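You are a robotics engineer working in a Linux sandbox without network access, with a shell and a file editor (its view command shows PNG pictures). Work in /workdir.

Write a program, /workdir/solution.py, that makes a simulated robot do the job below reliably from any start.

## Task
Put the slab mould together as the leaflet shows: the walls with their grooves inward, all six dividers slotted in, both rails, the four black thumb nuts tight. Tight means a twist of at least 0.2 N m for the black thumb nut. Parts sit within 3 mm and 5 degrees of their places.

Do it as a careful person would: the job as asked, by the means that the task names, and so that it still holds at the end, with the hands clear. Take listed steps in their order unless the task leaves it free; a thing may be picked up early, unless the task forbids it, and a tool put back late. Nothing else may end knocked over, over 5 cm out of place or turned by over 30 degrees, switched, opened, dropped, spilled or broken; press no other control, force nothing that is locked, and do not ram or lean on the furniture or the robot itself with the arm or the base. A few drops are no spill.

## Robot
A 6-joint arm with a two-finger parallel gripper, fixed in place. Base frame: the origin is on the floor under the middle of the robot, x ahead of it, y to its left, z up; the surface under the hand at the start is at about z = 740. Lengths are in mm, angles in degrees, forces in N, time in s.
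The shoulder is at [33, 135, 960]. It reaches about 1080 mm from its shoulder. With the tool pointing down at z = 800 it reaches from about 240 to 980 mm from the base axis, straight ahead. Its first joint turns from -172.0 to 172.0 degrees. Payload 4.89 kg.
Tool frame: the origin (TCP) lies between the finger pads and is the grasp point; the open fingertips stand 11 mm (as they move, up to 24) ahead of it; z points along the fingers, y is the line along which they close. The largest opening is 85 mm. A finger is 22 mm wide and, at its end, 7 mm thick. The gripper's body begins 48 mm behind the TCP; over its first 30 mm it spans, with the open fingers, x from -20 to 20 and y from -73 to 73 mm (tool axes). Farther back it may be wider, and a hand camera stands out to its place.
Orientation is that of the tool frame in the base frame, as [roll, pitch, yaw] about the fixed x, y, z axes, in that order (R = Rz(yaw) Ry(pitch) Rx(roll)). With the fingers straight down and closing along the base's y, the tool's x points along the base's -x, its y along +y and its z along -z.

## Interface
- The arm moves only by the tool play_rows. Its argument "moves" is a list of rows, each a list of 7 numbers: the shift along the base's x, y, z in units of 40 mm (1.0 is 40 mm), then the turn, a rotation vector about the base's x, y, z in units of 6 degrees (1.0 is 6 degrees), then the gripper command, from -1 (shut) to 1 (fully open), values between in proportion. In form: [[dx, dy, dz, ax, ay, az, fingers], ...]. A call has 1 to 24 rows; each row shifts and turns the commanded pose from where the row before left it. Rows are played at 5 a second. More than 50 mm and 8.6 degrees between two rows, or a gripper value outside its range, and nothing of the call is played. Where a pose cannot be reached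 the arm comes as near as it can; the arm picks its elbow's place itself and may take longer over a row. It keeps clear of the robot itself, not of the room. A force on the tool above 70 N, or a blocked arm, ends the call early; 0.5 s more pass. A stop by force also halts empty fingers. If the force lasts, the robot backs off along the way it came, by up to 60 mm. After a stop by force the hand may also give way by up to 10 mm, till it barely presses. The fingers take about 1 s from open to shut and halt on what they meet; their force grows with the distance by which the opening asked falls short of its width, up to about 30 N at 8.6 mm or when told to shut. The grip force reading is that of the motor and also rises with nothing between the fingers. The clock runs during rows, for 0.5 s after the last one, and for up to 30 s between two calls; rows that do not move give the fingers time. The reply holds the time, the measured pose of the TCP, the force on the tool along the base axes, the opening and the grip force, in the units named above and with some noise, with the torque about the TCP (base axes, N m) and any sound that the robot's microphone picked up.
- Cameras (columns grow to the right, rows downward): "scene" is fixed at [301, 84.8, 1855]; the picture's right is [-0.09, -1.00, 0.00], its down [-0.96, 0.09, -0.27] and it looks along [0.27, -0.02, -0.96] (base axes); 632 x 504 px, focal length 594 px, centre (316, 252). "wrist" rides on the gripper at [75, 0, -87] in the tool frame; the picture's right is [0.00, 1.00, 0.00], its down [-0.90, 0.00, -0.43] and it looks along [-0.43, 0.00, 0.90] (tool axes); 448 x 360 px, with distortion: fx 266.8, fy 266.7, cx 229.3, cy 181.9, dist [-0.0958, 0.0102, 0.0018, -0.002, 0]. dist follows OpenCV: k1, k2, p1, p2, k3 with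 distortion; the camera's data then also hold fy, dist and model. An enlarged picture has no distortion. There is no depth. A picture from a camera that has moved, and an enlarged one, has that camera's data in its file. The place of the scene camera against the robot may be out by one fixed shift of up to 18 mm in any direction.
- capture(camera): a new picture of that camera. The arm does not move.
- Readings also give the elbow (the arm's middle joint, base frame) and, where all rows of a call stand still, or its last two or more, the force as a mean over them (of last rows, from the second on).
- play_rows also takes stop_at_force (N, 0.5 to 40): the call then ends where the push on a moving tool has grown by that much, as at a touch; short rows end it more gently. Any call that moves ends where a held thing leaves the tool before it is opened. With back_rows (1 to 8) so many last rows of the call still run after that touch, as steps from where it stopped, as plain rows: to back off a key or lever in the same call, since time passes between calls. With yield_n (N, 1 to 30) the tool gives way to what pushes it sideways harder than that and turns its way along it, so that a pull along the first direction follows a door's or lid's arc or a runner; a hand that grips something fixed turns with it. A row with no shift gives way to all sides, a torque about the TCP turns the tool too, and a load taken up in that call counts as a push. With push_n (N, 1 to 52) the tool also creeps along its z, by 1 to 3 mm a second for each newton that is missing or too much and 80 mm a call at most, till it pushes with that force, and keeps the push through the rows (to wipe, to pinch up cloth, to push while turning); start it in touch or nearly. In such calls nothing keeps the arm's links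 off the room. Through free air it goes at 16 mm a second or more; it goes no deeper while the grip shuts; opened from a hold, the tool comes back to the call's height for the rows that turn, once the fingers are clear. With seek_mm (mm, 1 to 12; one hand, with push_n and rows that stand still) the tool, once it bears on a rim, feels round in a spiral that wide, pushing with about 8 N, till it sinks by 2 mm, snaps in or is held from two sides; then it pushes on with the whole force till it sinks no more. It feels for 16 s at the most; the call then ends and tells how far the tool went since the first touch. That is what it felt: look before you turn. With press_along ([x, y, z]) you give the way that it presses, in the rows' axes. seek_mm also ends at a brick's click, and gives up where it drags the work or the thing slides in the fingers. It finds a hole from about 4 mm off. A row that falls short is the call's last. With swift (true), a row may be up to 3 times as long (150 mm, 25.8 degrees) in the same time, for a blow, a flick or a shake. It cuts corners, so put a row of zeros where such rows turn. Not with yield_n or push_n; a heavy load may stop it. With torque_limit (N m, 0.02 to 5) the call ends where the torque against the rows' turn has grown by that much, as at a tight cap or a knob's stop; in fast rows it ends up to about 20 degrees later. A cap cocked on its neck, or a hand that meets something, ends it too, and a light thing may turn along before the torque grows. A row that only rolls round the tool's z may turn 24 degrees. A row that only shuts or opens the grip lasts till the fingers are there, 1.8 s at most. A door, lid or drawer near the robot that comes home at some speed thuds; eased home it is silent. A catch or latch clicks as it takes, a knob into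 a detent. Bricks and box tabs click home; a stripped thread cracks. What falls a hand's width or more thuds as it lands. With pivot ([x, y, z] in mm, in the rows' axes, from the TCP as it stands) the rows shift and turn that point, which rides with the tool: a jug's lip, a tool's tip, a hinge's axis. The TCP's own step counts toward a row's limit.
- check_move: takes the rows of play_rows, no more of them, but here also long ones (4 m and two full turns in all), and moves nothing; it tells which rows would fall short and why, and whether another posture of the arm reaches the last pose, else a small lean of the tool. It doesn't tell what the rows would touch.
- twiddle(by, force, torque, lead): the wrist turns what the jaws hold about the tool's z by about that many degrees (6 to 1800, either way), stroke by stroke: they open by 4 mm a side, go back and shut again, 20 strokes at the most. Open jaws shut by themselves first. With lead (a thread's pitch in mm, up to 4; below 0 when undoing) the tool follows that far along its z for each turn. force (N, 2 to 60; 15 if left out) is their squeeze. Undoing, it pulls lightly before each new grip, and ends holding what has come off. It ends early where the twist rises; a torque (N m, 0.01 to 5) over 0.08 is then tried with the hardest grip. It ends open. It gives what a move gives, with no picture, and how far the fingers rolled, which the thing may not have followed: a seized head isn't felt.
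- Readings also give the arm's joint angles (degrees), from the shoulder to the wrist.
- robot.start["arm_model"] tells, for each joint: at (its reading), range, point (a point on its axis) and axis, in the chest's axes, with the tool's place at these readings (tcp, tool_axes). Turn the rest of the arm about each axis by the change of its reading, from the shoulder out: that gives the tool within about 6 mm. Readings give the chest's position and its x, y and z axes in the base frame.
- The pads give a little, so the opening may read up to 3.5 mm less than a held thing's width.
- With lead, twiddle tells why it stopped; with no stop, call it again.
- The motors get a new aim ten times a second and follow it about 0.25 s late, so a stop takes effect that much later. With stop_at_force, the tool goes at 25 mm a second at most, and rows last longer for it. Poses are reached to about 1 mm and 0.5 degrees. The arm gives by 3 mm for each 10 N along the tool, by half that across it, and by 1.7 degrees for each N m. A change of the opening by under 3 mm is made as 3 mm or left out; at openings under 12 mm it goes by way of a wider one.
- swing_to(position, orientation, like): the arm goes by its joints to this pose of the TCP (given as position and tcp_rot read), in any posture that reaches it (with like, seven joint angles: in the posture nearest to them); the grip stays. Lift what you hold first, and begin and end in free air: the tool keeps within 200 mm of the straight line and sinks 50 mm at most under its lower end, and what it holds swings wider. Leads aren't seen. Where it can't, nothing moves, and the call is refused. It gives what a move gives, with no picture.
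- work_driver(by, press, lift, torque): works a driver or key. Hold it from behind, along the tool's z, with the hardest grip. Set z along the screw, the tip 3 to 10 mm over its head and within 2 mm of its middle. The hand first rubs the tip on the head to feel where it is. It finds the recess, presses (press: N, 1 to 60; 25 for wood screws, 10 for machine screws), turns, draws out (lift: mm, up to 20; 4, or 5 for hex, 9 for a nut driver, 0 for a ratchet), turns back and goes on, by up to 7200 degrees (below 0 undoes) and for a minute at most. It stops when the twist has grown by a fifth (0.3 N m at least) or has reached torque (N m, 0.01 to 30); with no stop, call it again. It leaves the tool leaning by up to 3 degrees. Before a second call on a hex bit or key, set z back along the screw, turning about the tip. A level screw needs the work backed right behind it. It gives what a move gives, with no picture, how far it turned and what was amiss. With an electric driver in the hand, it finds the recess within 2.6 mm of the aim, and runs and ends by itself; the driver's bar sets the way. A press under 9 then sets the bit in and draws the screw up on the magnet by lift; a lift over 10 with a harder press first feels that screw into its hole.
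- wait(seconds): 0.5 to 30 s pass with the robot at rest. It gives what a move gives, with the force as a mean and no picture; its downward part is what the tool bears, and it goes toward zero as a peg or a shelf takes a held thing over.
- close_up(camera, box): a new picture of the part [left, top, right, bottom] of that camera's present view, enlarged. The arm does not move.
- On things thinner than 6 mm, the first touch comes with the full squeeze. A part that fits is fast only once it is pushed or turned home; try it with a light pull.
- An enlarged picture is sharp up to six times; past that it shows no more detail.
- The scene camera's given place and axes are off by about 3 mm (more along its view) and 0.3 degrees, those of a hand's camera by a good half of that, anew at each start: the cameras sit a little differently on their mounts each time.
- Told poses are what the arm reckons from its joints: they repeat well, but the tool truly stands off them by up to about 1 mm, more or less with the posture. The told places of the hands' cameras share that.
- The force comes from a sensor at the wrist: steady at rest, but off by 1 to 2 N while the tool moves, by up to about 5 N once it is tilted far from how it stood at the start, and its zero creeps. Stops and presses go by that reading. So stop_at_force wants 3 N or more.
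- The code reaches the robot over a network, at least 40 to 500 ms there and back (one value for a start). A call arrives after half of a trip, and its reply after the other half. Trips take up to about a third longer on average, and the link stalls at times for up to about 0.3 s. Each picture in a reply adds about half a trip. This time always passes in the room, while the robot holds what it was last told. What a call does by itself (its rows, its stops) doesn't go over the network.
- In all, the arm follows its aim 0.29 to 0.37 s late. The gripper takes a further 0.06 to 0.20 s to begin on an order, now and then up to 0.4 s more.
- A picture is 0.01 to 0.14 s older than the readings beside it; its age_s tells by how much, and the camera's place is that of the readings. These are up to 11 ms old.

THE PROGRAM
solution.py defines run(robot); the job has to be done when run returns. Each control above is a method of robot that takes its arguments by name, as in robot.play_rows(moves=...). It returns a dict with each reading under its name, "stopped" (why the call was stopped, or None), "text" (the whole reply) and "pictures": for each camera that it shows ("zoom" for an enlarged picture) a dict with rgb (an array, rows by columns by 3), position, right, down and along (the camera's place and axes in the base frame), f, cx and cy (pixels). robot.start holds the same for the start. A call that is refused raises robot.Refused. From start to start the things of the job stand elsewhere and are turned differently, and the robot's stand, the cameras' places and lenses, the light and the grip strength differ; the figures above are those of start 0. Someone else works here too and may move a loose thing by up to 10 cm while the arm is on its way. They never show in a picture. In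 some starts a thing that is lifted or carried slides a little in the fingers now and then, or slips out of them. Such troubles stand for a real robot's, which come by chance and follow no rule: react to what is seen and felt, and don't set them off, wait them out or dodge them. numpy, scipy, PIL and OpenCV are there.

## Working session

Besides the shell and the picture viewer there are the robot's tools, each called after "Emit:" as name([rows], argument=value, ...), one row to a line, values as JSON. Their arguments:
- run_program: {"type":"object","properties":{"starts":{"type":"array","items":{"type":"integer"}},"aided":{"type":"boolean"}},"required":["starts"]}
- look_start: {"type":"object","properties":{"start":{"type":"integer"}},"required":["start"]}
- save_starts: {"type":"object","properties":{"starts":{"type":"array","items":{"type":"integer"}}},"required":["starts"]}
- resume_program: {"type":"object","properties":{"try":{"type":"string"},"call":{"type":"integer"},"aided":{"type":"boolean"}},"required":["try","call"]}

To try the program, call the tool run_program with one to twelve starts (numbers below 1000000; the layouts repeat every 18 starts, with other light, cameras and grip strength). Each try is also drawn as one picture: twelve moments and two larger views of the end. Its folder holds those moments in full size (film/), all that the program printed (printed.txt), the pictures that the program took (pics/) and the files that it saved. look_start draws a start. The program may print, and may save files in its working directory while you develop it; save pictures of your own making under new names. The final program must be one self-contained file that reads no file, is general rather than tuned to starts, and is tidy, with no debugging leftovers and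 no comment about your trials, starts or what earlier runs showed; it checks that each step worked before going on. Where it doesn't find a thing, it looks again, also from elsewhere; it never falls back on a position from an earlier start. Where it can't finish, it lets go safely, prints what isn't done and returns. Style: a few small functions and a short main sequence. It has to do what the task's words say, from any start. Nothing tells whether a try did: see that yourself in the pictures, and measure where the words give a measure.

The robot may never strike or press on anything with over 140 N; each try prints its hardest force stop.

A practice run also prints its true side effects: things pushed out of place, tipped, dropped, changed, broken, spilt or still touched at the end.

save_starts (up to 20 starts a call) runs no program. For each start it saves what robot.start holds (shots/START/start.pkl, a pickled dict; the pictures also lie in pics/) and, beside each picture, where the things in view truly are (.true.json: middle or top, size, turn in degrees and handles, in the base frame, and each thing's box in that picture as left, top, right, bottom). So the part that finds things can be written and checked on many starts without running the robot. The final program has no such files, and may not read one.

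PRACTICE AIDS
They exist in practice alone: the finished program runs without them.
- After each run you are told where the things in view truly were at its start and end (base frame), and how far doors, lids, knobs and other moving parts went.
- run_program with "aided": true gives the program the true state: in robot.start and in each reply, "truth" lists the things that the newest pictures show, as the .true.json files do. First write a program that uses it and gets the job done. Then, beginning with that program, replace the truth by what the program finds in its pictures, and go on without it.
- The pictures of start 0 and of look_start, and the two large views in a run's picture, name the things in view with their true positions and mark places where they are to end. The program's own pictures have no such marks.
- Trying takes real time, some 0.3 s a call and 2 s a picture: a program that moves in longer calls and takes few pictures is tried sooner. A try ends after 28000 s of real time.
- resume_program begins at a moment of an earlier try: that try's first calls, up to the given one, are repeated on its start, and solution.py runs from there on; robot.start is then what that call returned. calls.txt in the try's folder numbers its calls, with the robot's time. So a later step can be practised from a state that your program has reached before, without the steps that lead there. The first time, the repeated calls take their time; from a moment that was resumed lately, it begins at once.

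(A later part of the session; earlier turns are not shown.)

```bash
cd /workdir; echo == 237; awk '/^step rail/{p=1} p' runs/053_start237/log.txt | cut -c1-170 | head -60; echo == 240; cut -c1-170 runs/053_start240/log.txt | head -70
```

```text
== 237
step rail 1211.3
  grip 5.3 0.8 20.0 True 0 [10.  0. 17.]
  loose [ 8.65  8.6  -0.01  0.   -0.   -3.55] [0.14] 2
  lerr [ 7.9 25.7] 0
rail: the rail is not as it was
  hunt 0 [ 944.3 -110.5  756.7] 3 1.46 [2, 2, 2, 2] True
  truth [([945, -108, 756], 0, [-311, -362, -4])]
  mould [ 0.24 -0.37 -0.02 -0.    0.    0.09] 1.0 4
  seen long wall [  0.03 -91.15  45.04] 0.24 0.75
  seen long wall [-0.25 91.52 45.08] -179.93 0.95
  seen end wall [-116.81   -0.28   45.  ] -89.95 0.92
  seen end wall [116.84   1.22  45.01] 90.26 0.71
  seen long divider [ -0.3  -26.74  44.  ] -179.88 0.77
  seen long divider [-1.2  27.27 44.  ] -179.82 0.87
  seen cross divider [-22.8   -0.13  44.  ] 89.89 0.89
  seen cross divider [21.46  0.57 44.  ] 90.03 0.85
  seen cross divider [-67.04  -1.    44.  ] 89.99 0.73
  seen cross divider [65.45 -0.25 44.  ] 90.12 1.0
  grip 0.0 26.1 20.0 True 0 [10.  0. 17.]
  loose [-1.96 -0.12 -0.46  0.   -0.06  0.14] [0.91] 2
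  grip 0.0 26.1 20.0 True 0 [10.  0. 17.]
rail: the fingers met something
  hunt 0 [ 945.9 -109.   756.8] 3 1.45 [2, 2, 2, 2] True
  truth [([945, -108, 756], 0, [-311, -361, -4])]
  grip 0.0 28.0 20.0 False 0 [64.  0. 17.]
  closed 0.0 [-0.1, -0.5, -0.9] 33.6 [ 0.06 -0.08 -7.57  0.39 -0.17  0.14]
rail: the fingers missed the rail
  hunt 0 [ 945.8 -109.3  756.4] 0 1.45 [2, 2, 2, 2] True
  truth [([946, -109, 756], 0, [-313, -361, -4])]
  drag [ 946. -109.  756.] [-76.  65.   0.] 180 [-74.2  62.5 -10. ] [1.8, -2.0, 8.3] None
  hunt 0 [898.9 -64.5 756. ] 5 1.21 [1, 2, 1, 2] True
  truth [([873, -47, 756], 0, [-217, -368, -4]), ([899, -63, 756], 0, [-248, -371, -4])]
  grip 6.4 0.4 20.0 False 5 [21. -0. 17.]
rail: the fingers met something
  hunt 0 [872.7 -48.  756.7] 0 1.33 [2, 2, 2, 2] False
  hunt 0 [873.  -48.2 755.9] 175 -0.02 [2, 2, 2, 2] False
  hunt 1 [873.1 -47.7 756.2] 1 1.34 [2, 2, 2, 2] False
  hunt 1 [ 374.8 -729.4  746.4] 6 1.24 [2, 2, 2, 2] True
  truth [([873, -47, 756], 0, [-217, -368, -4]), ([899, -63, 756], 0, [-248, -371, -4])]
  mould [-0.52  0.27 -0.   -0.    0.   -0.04] 1.0 4
  seen long wall [  0.18 -91.09  45.04] 0.32 0.79
  seen long wall [-0.24 91.56 45.09] -179.9 0.94
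  seen end wall [-116.88   -0.4    45.  ] -89.91 0.93
  seen end wall [116.92   1.14  45.01] 90.11 0.76
  seen long divider [ -1.  -26.7  44. ] -179.82 0.72
  seen long divider [-1.14 27.31 44.  ] -179.76 0.85
  seen cross divider [-22.72  -0.24  44.  ] 89.89 0.93
  seen cross divider [21.62  0.95 44.  ] 90.08 0.84
  seen cross divider [-66.95  -1.09  44.  ] 90.03 0.74
  seen cross divider [65.56 -0.46 44.  ] 90.15 1.0
  grip 5.3 9.5 20.0 True 12 [-6.  0. 18.]
  loose [ 0.  0.  0. -0.  0.  0.] [0.0] 2
  lerr [ 12.3 -92.3] 0
rail: the rail is not as it was
  hunt 0 [898.9 -64.8 755.8] 8 1.54 [2, 2, 2, 2] True
  truth [([873, -47, 756], 0, [-217, -369, -4]), ([899, -63, 756], 0, [-247, -371, -4])]
  mould [ 0.06 -0.47  0.04  0.   -0.   -0.03] 1.0 4
  seen long wall [  0.36 -91.12  45.04] 0.3 0.74
  seen long wall [-0.19 91.58 45.1 ] -179.86 0.94
  seen end wall [-116.75   -0.47   45.  ] -89.86 0.95
== 240
fix [-1.22 -1.16  1.47  0.08 -0.11  0.02  0.83  2.84  0.    0.05 -0.02 -0.06] [0.15 0.16 0.33 0.23 0.26 0.25]
step long wall 100.0
  grip 20.1 0.1 24.0 True 0 [34.  0. -5.]
  sides [-3.17, -0.62]
  loose [-0.22  0.02 -0.22  0.07 -0.02 -0.  ] [0.99] 3
  grip 19.8 0.1 24.0 True 0 [34.  0. -5.]
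  closed 24.1 [0.9, -0.3, 0.2] 26.8 [ 0.36  1.29 -0.08  0.34  0.22 -0.28]
long wall: stopped in row 3: the held thing left the tool
  hunt 0 [550.6 182.5 762.8] 0 1.66 [2, 2, 2, 2] True
  truth [([551, 184, 762], 0, [-339, -39, 3])]
  mould [-0.07  0.15 -0.06 -0.    0.   -0.01] 0.98 4
  grip 20.1 0.1 24.0 True 0 [-34.   0.  -5.]
  sides [-0.54, -2.98]
  loose [   0.23   -0.1    -0.17   -0.11    0.   -179.9 ] [0.97] 3
  grip 19.9 0.1 24.0 True 0 [34.  0. -5.]
  closed 24.1 [0.1, -0.1, -0.3] 26.9 [-0.34  0.16  0.75  0.22 -0.09 -0.28]
  held [-0.27  0.44 -0.2  -0.    0.01 -0.12] 0.97 24.1 246.0
  DROP [548.  26. 906.] [-181.  -49.  146.]
long wall: injected
  hunt 0 [551.4 187.  762.8] 0 1.7 [2, 2, 2, 2] True
  truth [([551, 188, 762], 0, [-343, -39, 3])]
  grip 20.4 -4.8 24.0 False 0 [ 0.  0. -5.]
  closed 24.1 [0.3, -0.2, 0.2] 27.0 [-0.45  0.38  3.64  0.16 -0.01 -0.05]
  load True 2.5 50.0
  down 0 3.1 [0.8 1.  0.6] [478. 287. 776.]
  mould [ 0.09 -0.22 -0.02 -0.   -0.   -0.01] 0.98 4
  grip 20.1 0.1 24.0 True 0 [-34.   0.  -5.]
  sides [-0.65, -2.84]
  loose [   0.05    0.04    0.2    -0.06    0.08 -179.97] [1.0] 3
  grip 20.3 0.1 24.0 True 0 [34.  0. -5.]
  closed 0.0 [0.3, -0.3, -0.1] 19.3 [-0.38 -0.16  0.17 -0.21  0.22  0.41]
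long wall: the fingers missed the long wall
  hunt 0 [308.  133.3 762.9] 0 1.53 [2, 2, 2, 2] True
  truth [([308, 135, 762], 0, [-302, -284, 3])]
  grip 20.5 -4.8 24.0 False 0 [ 0.  0. -5.]
  closed 24.1 [-0.5, -0.2, -0.3] 26.1 [ 0.4   0.38  3.85  0.06 -0.01  0.33]
  load True 1.8 49.9
long wall: stopped in row 4: the held thing left the tool
  hunt 0 [272.9 149.3 751.6] 89 1.95 [2, 2, 2] True
  truth [([273, 151, 752], 90, [-319, -318, -7])]
  grip 11.3 0.9 45.0 False 12 [ -0. -24. -26.]
  closed 47.5 [-0.4, 0.3, 0.2] 26.7 [ 0.43  0.38  4.6   0.31  0.12 -0.27]
  load True 1.9 50.1
  DROP [351. 151. 943.] [-316. -240.  184.]
long wall: injected
  hunt 0 [615.5 -14.6 893.6] 150 -0.49 [2, 2, 2, 4] False
  hunt 0 [620.3  -4.  881. ] 146 -0.29 [2, 2, 2, 4] False
  hunt 1 [670.9 118.1 873.7] 117 -0.15 [2, 4, 2, 4] False
  SHORT row 7 (row 7: the arm would meet the robot's body; short by 8.0 mm and 7.0 degrees) [ -38. -582. 1021.] travel
  hunt 1 [ -90.3 -620.5  844.4] 162 -0.48 [2, 2, 2, 4] False
  SHORT row 8 (row 8: the arm would meet the robot's body; short by 27.0 mm and 3.0 degrees) [  27. -448. 1020.] travel
  SHORT row 1 (row 1: the arm would meet the robot's body; short by 32.0 mm and 2.0 degrees) [  27. -448. 1020.] travel
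  SHORT row 3 (row 3: the arm would meet the robot's body; short by 34.0 mm and 1.0 degrees) [  27. -448. 1020.] travel
  SHORT row 1 (row 1: the arm would meet the robot's body; short by 30.0 mm and 1.0 degrees) [  27. -448. 1020.] travel
  SHORT row 3 (row 3: the arm would meet the robot's body; short by 27.0 mm and 5.0 degrees) [  28. -448. 1020.] travel
  SHORT row 1 (row 1: the arm would meet the robot's body; short by 30.0 mm and 5.0 degrees) [  28. -448. 1020.] travel
  SHORT row 3 (row 3: the arm would meet the robot's body; short by 28.0 mm and 7.0 degrees) [  28. -448. 1020.] travel
  SHORT row 1 (row 1: the arm would meet the robot's body; short by 30.0 mm and 7.0 degrees) [  28. -448. 1020.] travel
  SHORT row 3 (row 3: the arm would meet the robot's body; short by 22.0 mm and 7.0 degrees) [  28. -448. 1020.] travel
  SHORT row 1 (row 1: the arm would meet the robot's body; short by 35.0 mm and 5.0 degrees) [  28. -448. 1020.] travel
  hunt 2 [213.5 261.  794.6] 81 0.0 [0] False
  SHORT row 3 (row 3: the arm would meet the robot's body; short by 22.0 mm and 7.0 degrees) [  28. -448. 1020.] travel
  SHORT row 1 (row 1: the arm would meet the robot's body; short by 35.0 mm and 5.0 degrees) [  28. -448. 1020.] travel
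  hunt 2 [213.5 261.  794.6] 81 0.0 [0] False
  SHORT row 3 (row 3: the arm would meet the robot's body; short by 34.0 mm and 5.0 degrees) [  28. -448. 1020.] travel
  SHORT row 1 (row 1: the arm would meet the robot's body; short by 30.0 mm and 4.0 degrees) [  28. -448. 1020.] travel
  SHORT row 3 (row 3: the arm would meet the robot's body; short by 34.0 mm and 4.0 degrees) [  28. -448. 1020.] travel
  SHORT row 1 (row 1: the arm would meet the robot's body; short by 30.0 mm and 4.0 degrees) [  28. -448. 1020.] travel
  SHORT row 3 (row 3: the arm would meet the robot's body; short by 32.0 mm and 4.0 degrees) [  28. -448. 1020.] travel
  SHORT row 1 (row 1: the arm would meet the robot's body; short by 32.0 mm and 4.0 degrees) [  28. -448. 1020.] travel
```

```bash
cd /workdir; echo == 239; awk '/^step thumb/{p=1} p' runs/053_start239/log.txt | cut -c1-170 | head -70; echo == 242; awk '/^step thumb/{p=1} p' runs/053_start242/log.txt | grep -E "^step|^thumb|hunt|truth|drag|DROP" | cut -c1-150 | head -90
```

```text
== 239
step thumb nut 1022.4
  grip 6.2 0.0 25.0 True 0 [ 0.  0. 10.]
  loose [-0.33 -0.22 -0.02  0.03 -0.01  0.  ] [0.97] 1
  grip 6.1 0.0 25.0 True 0 [ 0.  0. 10.]
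  closed 25.2 [-0.9, 0.6, 1.2] 38.5 [-0.09  0.57  0.48  0.4  -0.19 -0.35]
  DROP [512. -37. 905.] [ 123. -132.  146.]
thumb nut: injected
  hunt 0 [513.   69.7 749.3] 179 1.53 [1, 1, 1, 1] True
  truth [([513, 70, 748], 180, [112, -239, -11])]
  grip 5.6 47.3 25.0 False 42 [  8.  -0. -26.]
  closed 25.5 [0.4, 4.7, 2.3] 38.8 [ 0.48 -0.28  3.94  0.05 -0.06  0.18]
  load True 0.6 49.2
  DROP [526. 159. 928.] [  91. -326.  169.]
thumb nut: injected
  hunt 0 [598.   99.2 748.2] 4 0.94 [1, 1, 1, 1] True
  truth [([646, 437, 752], 90, [-56, -591, -6])]
  mould [ 0.17 -0.06 -0.03  0.    0.   -0.02] 1.0 4
  seen long wall [ -0.92 -91.01  45.02] 0.05 1.0
  seen long wall [-0.37 91.51 45.03] 179.58 0.89
  seen end wall [-116.42    0.89   45.  ] -89.92 1.0
  seen end wall [115.56   0.03  45.  ] 89.86 0.92
  seen long divider [  1.19 -26.01  44.  ] 179.86 0.94
  seen long divider [ 1.02 28.22 44.  ] 179.82 0.9
  seen cross divider [-21.92   0.65  44.  ] 90.21 0.94
  seen cross divider [21.94  0.97 44.  ] 90.26 0.99
  seen cross divider [-66.01   0.91  44.  ] 90.21 1.0
  seen cross divider [66.67  0.87 44.  ] 90.25 0.99
  seen rail [-116.56    0.06   54.  ] 89.82 0.81
  seen rail [116.41   0.02  54.  ] 89.89 0.75
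  grip 6.2 0.0 25.0 True 0 [ 0.  0. 10.]
  loose [-0.71 -0.26 -0.02  0.    0.03  0.  ] [0.97] 1
  grip 6.1 0.0 25.0 True 0 [ 0.  0. 10.]
  closed 25.2 [-0.1, 0.6, 1.5] 38.5 [ 0.11  0.34  0.39  0.06 -0.34  0.36]
  DROP [598. 100. 795.] [  25. -260.   36.]
thumb nut: injected
  hunt 0 [597.8  99.2 748.2] 2 0.95 [1, 1, 1, 1] True
  truth [([646, 437, 752], 90, [-56, -591, -6])]
  grip 7.9 -1.5 25.0 False 0 [-0.  0. 11.]
  closed 25.5 [-0.1, 0.7, 1.8] 39.4 [-0.84  0.71  3.76  0.03 -0.03 -0.31]
  load True -0.2 49.7
  down 0 1.6 [0.2 0.4 0.7] [529. 257. 764.]
  mould [-0.18  0.    0.   -0.    0.    0.01] 1.0 4
  seen long wall [ -0.91 -90.97  45.02] -0.01 0.99
  seen long wall [-0.46 91.81 45.03] 179.92 0.89
  seen end wall [-116.45    0.96   45.  ] -89.85 0.99
  seen end wall [115.57   0.63  45.  ] 89.83 0.92
  seen long divider [  1.21 -25.91  44.  ] 179.87 0.94
  seen long divider [-0.31 28.31 44.  ] 179.85 0.84
  seen cross divider [-21.91   0.14  44.  ] 90.27 0.97
  seen cross divider [21.99  0.99 44.  ] 90.21 0.91
  seen cross divider [-66.01   1.    44.  ] 90.25 1.0
  seen cross divider [66.66  1.01 44.  ] 90.27 1.0
  seen rail [-116.56    0.14   54.  ] 89.85 0.9
  seen rail [116.4  -0.1  54. ] 89.86 0.76
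  grip 6.2 0.0 25.0 True 0 [ 0.  0. 10.]
  loose [ 2.47  4.63 -0.   -0.   -0.   -0.  ] [0.0] 1
thumb nut: the thumb nut is not as it was
  hunt 0 [609.4 -22.5 858.9] 12 0.07 [1, 1, 1, 1] False
  hunt 0 [607.9 -41.4 751.3] 19 0.04 [1, 1, 1, 1] True
  hunt 1 [ 795.5 -118.4  786.3] 39 0.43 [1, 1, 1, 1] False
  hunt 1 [781.2 -71.3 814. ] 55 0.32 [1, 1, 1, 1] True
  hunt 2 [632.1 -89.1 808.3] 25 0.13 [1, 1, 1, 1] True
  hunt 2 [577.6 -96.6 794.6] 25 0.12 [1, 1, 1, 1] True
  hunt 3 [ 821.8 -146.7  745.4] 98 0.28 [1, 1, 1, 1] True
  hunt 3 [ 812.8 -189.1  750.4] 28 0.39 [1, 1, 1, 1] True
  truth [([646, 437, 752], 90, [-56, -591, -6])]
  grip 0.0 24.6 25.0 False 28 [-0. -0. 11.]
thumb nut: the fingers met something
  hunt 0 [ 817.5 -241.6  748.8] 33 0.45 [1, 1, 1, 1] True
  hunt 0 [794.2 -89.1 782.3] 12 0.46 [1, 1, 1, 1] False
== 242
step thumb nut 964.8
step thumb nut 1195.8
step thumb nut 1429.5
step thumb nut 1650.8
thumb nut: the thumb nut needs a better grip
  DROP [649. 320. 905.] [179. 527. 145.]
thumb nut: injected
  hunt 0 [574.1 486.3 743.7] 143 0.47 [1, 1, 1, 1] True
  hunt 0 [765.7 483.  754.8] 132 0.05 [1, 1, 1] True
  hunt 1 [574.4 488.4 738.9] 145 0.48 [1, 1, 1, 1] True
  hunt 1 [ 772.1 -608.1  748.6] 75 0.13 [1, 1, 1, 1] True
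  hunt 2 [574.5 486.7 739.1] 136 0.46 [1, 1, 1, 1] True
  truth [([572, 487, 748], 153, [84, 685, -12])]
thumb nut: the fingers met something
  hunt 0 [573.1 487.  741.3] 148 0.46 [1, 1, 1, 1] True
  hunt 0 [585.6 490.3 748.5] 143 0.07 [1, 1, 1, 1] True
  hunt 1 [574.1 486.2 741.8] 147 0.47 [1, 1, 1, 1] True
  hunt 1 [ 575.1 -111.   749.3] 33 0.15 [1, 1, 1, 1] True
  hunt 2 [573.9 486.6 742.6] 146 0.46 [1, 1, 1, 1] True
  truth [([572, 487, 748], 153, [84, 685, -12])]
thumb nut: the fingers met something
  hunt 0 [572.9 487.  739.5] 138 0.45 [1, 1, 1, 1] True
  hunt 0 [583.  490.3 748.2] 145 0.07 [1, 1, 1, 1] True
  hunt 1 [573.9 486.6 741. ] 145 0.46 [1, 1, 1, 1] True
  hunt 1 [ 765.3 -613.1  745.7] 100 0.09 [1, 1, 1, 1] True
  hunt 2 [574.2 487.4 740.6] 147 0.46 [1, 1, 1, 1] True
  truth [([572, 487, 748], 153, [84, 685, -12])]
thumb nut: the thumb nut is out of reach
  hunt 0 [573.5 487.  740.5] 147 0.45 [1, 1, 1, 1] True
  hunt 0 [578.  492.9 743. ] 115 0.07 [1, 1, 1, 1] True
  hunt 1 [573.7 486.6 742. ] 146 0.46 [1, 1, 1, 1] True
  hunt 1 [ 769.8 -605.5  749.9] 21 0.14 [1, 1, 1, 1] True
  hunt 2 [574.3 486.8 741.9] 147 0.47 [1, 1, 1, 1] True
  truth [([572, 487, 748], 153, [84, 685, -12])]
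thumb nut: the fingers met something
  hunt 0 [571.8 494.1 746.2] 149 0.05 [1, 1, 1, 1] True
  hunt 0 [585.5 492.8 742.6] 141 0.03 [1, 1, 1, 1] True
  hunt 1 [673.  166.7 748.6] 42 0.11 [1, 1, 1, 1] True
  hunt 1 [ 576.  -111.2  748.6] 43 0.14 [1, 1, 1, 1] True
  hunt 2 [573.6 487.2 741. ] 152 0.45 [1, 1, 1, 1] True
  truth [([572, 487, 748], 153, [84, 685, -12])]
thumb nut: the fingers met something
  hunt 0 [573.7 486.3 741.3] 144 0.47 [1, 1, 1, 1] True
  hunt 0 [573.6 495.4 741.8] 118 0.06 [1, 1, 1, 1] True
  hunt 1 [574.  487.1 740.4] 142 0.46 [1, 1, 1, 1] True
  hunt 1 [ 772.8 -606.6  747.2] 68 0.13 [1, 1, 1, 1] True
  hunt 2 [573.9 486.8 740. ] 139 0.46 [1, 1, 1, 1] True
  truth [([572, 487, 748], 153, [84, 685, -12])]
thumb nut: the fingers met something
  hunt 0 [573.9 486.  742. ] 149 0.45 [1, 1, 1, 1] True
  hunt 0 [639.1 495.8 742.7] 116 0.03 [1, 1, 1, 1] True
  hunt 1 [672.6 168.6 748.8] 36 0.1 [1, 1, 1, 1] True
  hunt 1 [575.1 488.1 739.5] 145 0.46 [1, 1, 1, 1] True
  hunt 2 [574.1 486.4 742.6] 146 0.47 [1, 1, 1, 1] True
  truth [([572, 487, 748], 153, [84, 685, -12])]
thumb nut: the fingers met something
  hunt 0 [573.6 486.4 742.7] 146 0.47 [1, 1, 1, 1] True
  hunt 0 [570.7 488.  754.4] 151 0.05 [1, 1, 1, 1] True
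  hunt 1 [574.  486.5 742.8] 146 0.46 [1, 1, 1, 1] True
  hunt 1 [672.3 167.7 748.7] 40 0.13 [1, 1, 1, 1] True
  hunt 2 [574.4 487.9 738.6] 148 0.46 [1, 1, 1, 1] True
  truth [([572, 487, 748], 153, [84, 685, -12])]
thumb nut: the thumb nut is out of reach
  hunt 0 [573.9 486.6 740.8] 147 0.46 [1, 1, 1, 1] True
  hunt 0 [574.3 495.3 746.2] 154 0.06 [1, 1, 1, 1] True
  hunt 1 [574.1 487.9 739.9] 150 0.47 [1, 1, 1, 1] True
  hunt 1 [ 773.1 -610.3  745.8] 102 0.12 [1, 1, 1, 1] True
  hunt 2 [573.3 486.3 739.7] 139 0.46 [1, 1, 1, 1] True
  truth [([572, 487, 748], 153, [84, 685, -12])]
thumb nut: the fingers met something
  hunt 0 [574.1 497.5 744.4] 142 0.07 [1, 1, 1, 1] True
  hunt 0 [782.2 489.1 747.5] 129 0.1 [1, 1, 1, 1] True
  hunt 1 [654.7 171.5 747.1] 71 0.12 [1, 1, 1, 1] True
  hunt 1 [679.1 165.7 746.2] 83 0.15 [1, 1, 1, 1] True
  hunt 2 [573.  486.6 742.1] 153 0.45 [1, 1, 1, 1] True
  truth [([572, 487, 748], 153, [84, 685, -12])]
thumb nut: the fingers met something
  hunt 0 [573.4 486.2 740.5] 138 0.47 [1, 1, 1, 1] True
  hunt 0 [683.  495.9 740.9] 125 0.03 [1, 1, 1, 1] True
  hunt 1 [575.1 487.6 738.3] 142 0.45 [1, 1, 1, 1] True
  hunt 1 [ 576.2 -110.7  748.7] 37 0.17 [1, 1, 1, 1] True
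  hunt 2 [574.1 487.  741.2] 145 0.46 [1, 1, 1, 1] True
  truth [([572, 487, 748], 153, [84, 685, -12])]
thumb nut: the fingers met something
  hunt 0 [575.9 488.2 738.3] 142 0.45 [1, 1, 1, 1] True
  hunt 0 [716.6 491.5 744.8] 111 0.07 [1, 1, 1, 1] True
  hunt 1 [573.3 487.5 739.1] 144 0.48 [1, 1, 1, 1] True
  hunt 1 [687.4 166.2 748.7] 35 0.13 [1, 1, 1, 1] True
  hunt 2 [573.3 487.3 742.1] 144 0.44 [1, 1, 1, 1] True
  truth [([572, 487, 748], 153, [84, 685, -12])]
```

```bash
cd /workdir; grep -E "^step|^(long|end|cross|rail|thumb)|hunt|DROP|drag|down|load" runs/053_start237/log.txt | head -32 | cut -c1-130; grep -c "rail is not as it was" runs/0*/log.txt | grep -v ":0"; grep -c "divider is not as it was" runs/0*/log.txt | grep -v ":0"
```

```text
step long wall 89.8
step long wall 182.7
  DROP [ 733. -126.  905.] [-150. -222.  146.]
long wall: injected
  hunt 0 [ 817.4 -107.2  774.9] 6 1.72 [2, 2, 2, 2] True
  load True 2.4 49.3
  down 0 3.9 [ 0.7 -0.2 -0.1] [761. -21. 776.]
step end wall 390.8
  DROP [ 643. -392.  905.] [-234.   45.  146.]
end wall: injected
  hunt 0 [ 668.2 -431.4  765.4] 1 1.57 [1, 1, 1, 2] True
  DROP [ 667. -431.  905.] [-277.   63.  146.]
end wall: injected
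  hunt 0 [ 684.6 -454.5  747.8] 90 3.25 [1, 1, 1, 2] True
  load True 1.9 50.1
  down 0 15.7 [ 0.8 -0.9  4.2] [697. -26. 760.]
step end wall 710.4
step long divider 778.5
  DROP [ 408. -495.  906.] [-105.  267.  146.]
long divider: injected
  hunt 0 [ 394.1 -534.7  769.1] 1 6.53 [2, 2, 2, 2] True
step long divider 927.5
step cross divider 981.6
step cross divider 1052.3
step cross divider 1100.6
step cross divider 1150.8
step rail 1211.3
rail: the rail is not as it was
  hunt 0 [ 944.3 -110.5  756.7] 3 1.46 [2, 2, 2, 2] True
rail: the fingers met something
  hunt 0 [ 945.9 -109.   756.8] 3 1.45 [2, 2, 2, 2] True
rail: the fingers missed the rail
runs/031_start144/log.txt:2
runs/031_start157/log.txt:2
runs/031_start161/log.txt:1
runs/032_start164/log.txt:1
runs/032_start170/log.txt:2
runs/037_start171/log.txt:1
runs/037_start65/log.txt:3
runs/039_start114/log.txt:1
runs/053_start237/log.txt:2
runs/028_start145/log.txt:1
runs/028_start147/log.txt:1
runs/028_start149/log.txt:1
runs/028_start153/log.txt:2
runs/028_start155/log.txt:7
runs/031_start145/log.txt:1
runs/031_start147/log.txt:1
runs/032_start166/log.txt:1
runs/036_start173/log.txt:1
runs/037_start162/log.txt:1
runs/039_start105/log.txt:1
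```

View /workdir/runs/053_start237/film.png

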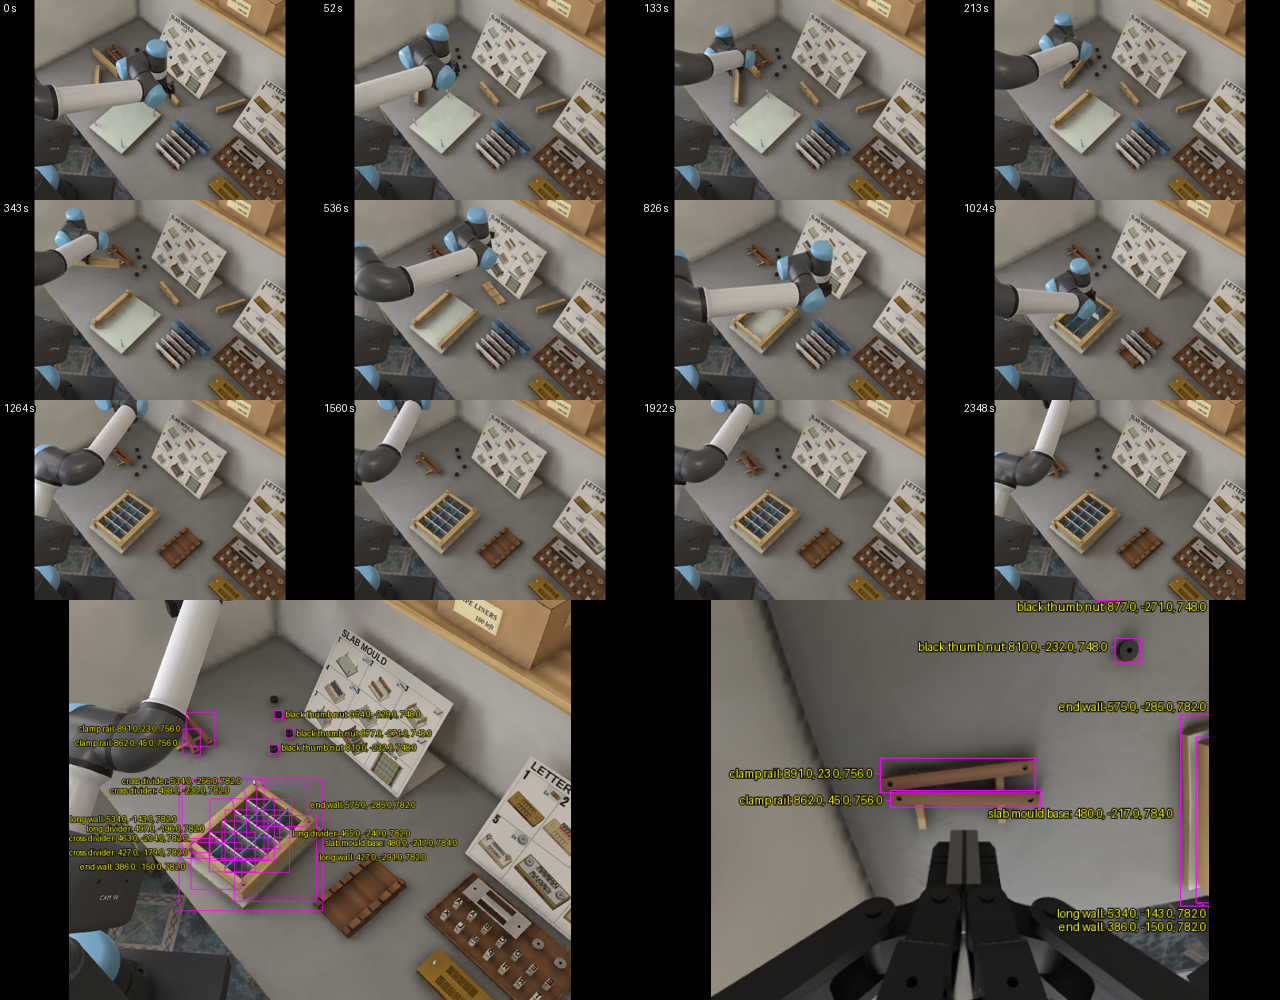

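```bash
cd /workdir && ls && cat final.sh build.sh && wc -l src/*.py
```

```text
__pycache__
bak
build.sh
final.sh
pics
runs
shots
solution.py
src
start0
tmp
#!/bin/bash
cd /workdir; cat src/[a-z]_*.py | grep -v '# dbg$' > solution.py; python3 -m py_compile solution.py && wc -l solution.py
#!/bin/bash
# usage: build.sh [dbg files...]
cd /workdir; cat src/[a-z]_*.py "$@" > solution.py; python3 -m py_compile solution.py && wc -l solution.py
   182 src/a_geom.py
   215 src/b_vision.py
   199 src/c_arm.py
    86 src/d_survey.py
   148 src/d_tumbled.py
    10 src/dbg_drag.py
    16 src/dbg_draw.py
    53 src/dbg_drop.py
    16 src/dbg_far.py
    79 src/dbg_inject.py
    17 src/dbg_log.py
     5 src/dbg_nonut.py
    20 src/dbg_nut.py
    19 src/dbg_off.py
    18 src/dbg_reach.py
    16 src/dbg_rec1.py
    50 src/dbg_slide.py
    31 src/dbg_steps.py
    16 src/dbg_stud.py
    45 src/dbg_topple.py
    19 src/dbg_truth.py
    15 src/dbg_walls.py
   148 src/e_plan.py
   243 src/f_bench.py
   246 src/g_hand.py
   135 src/h_job.py
  2047 total
```

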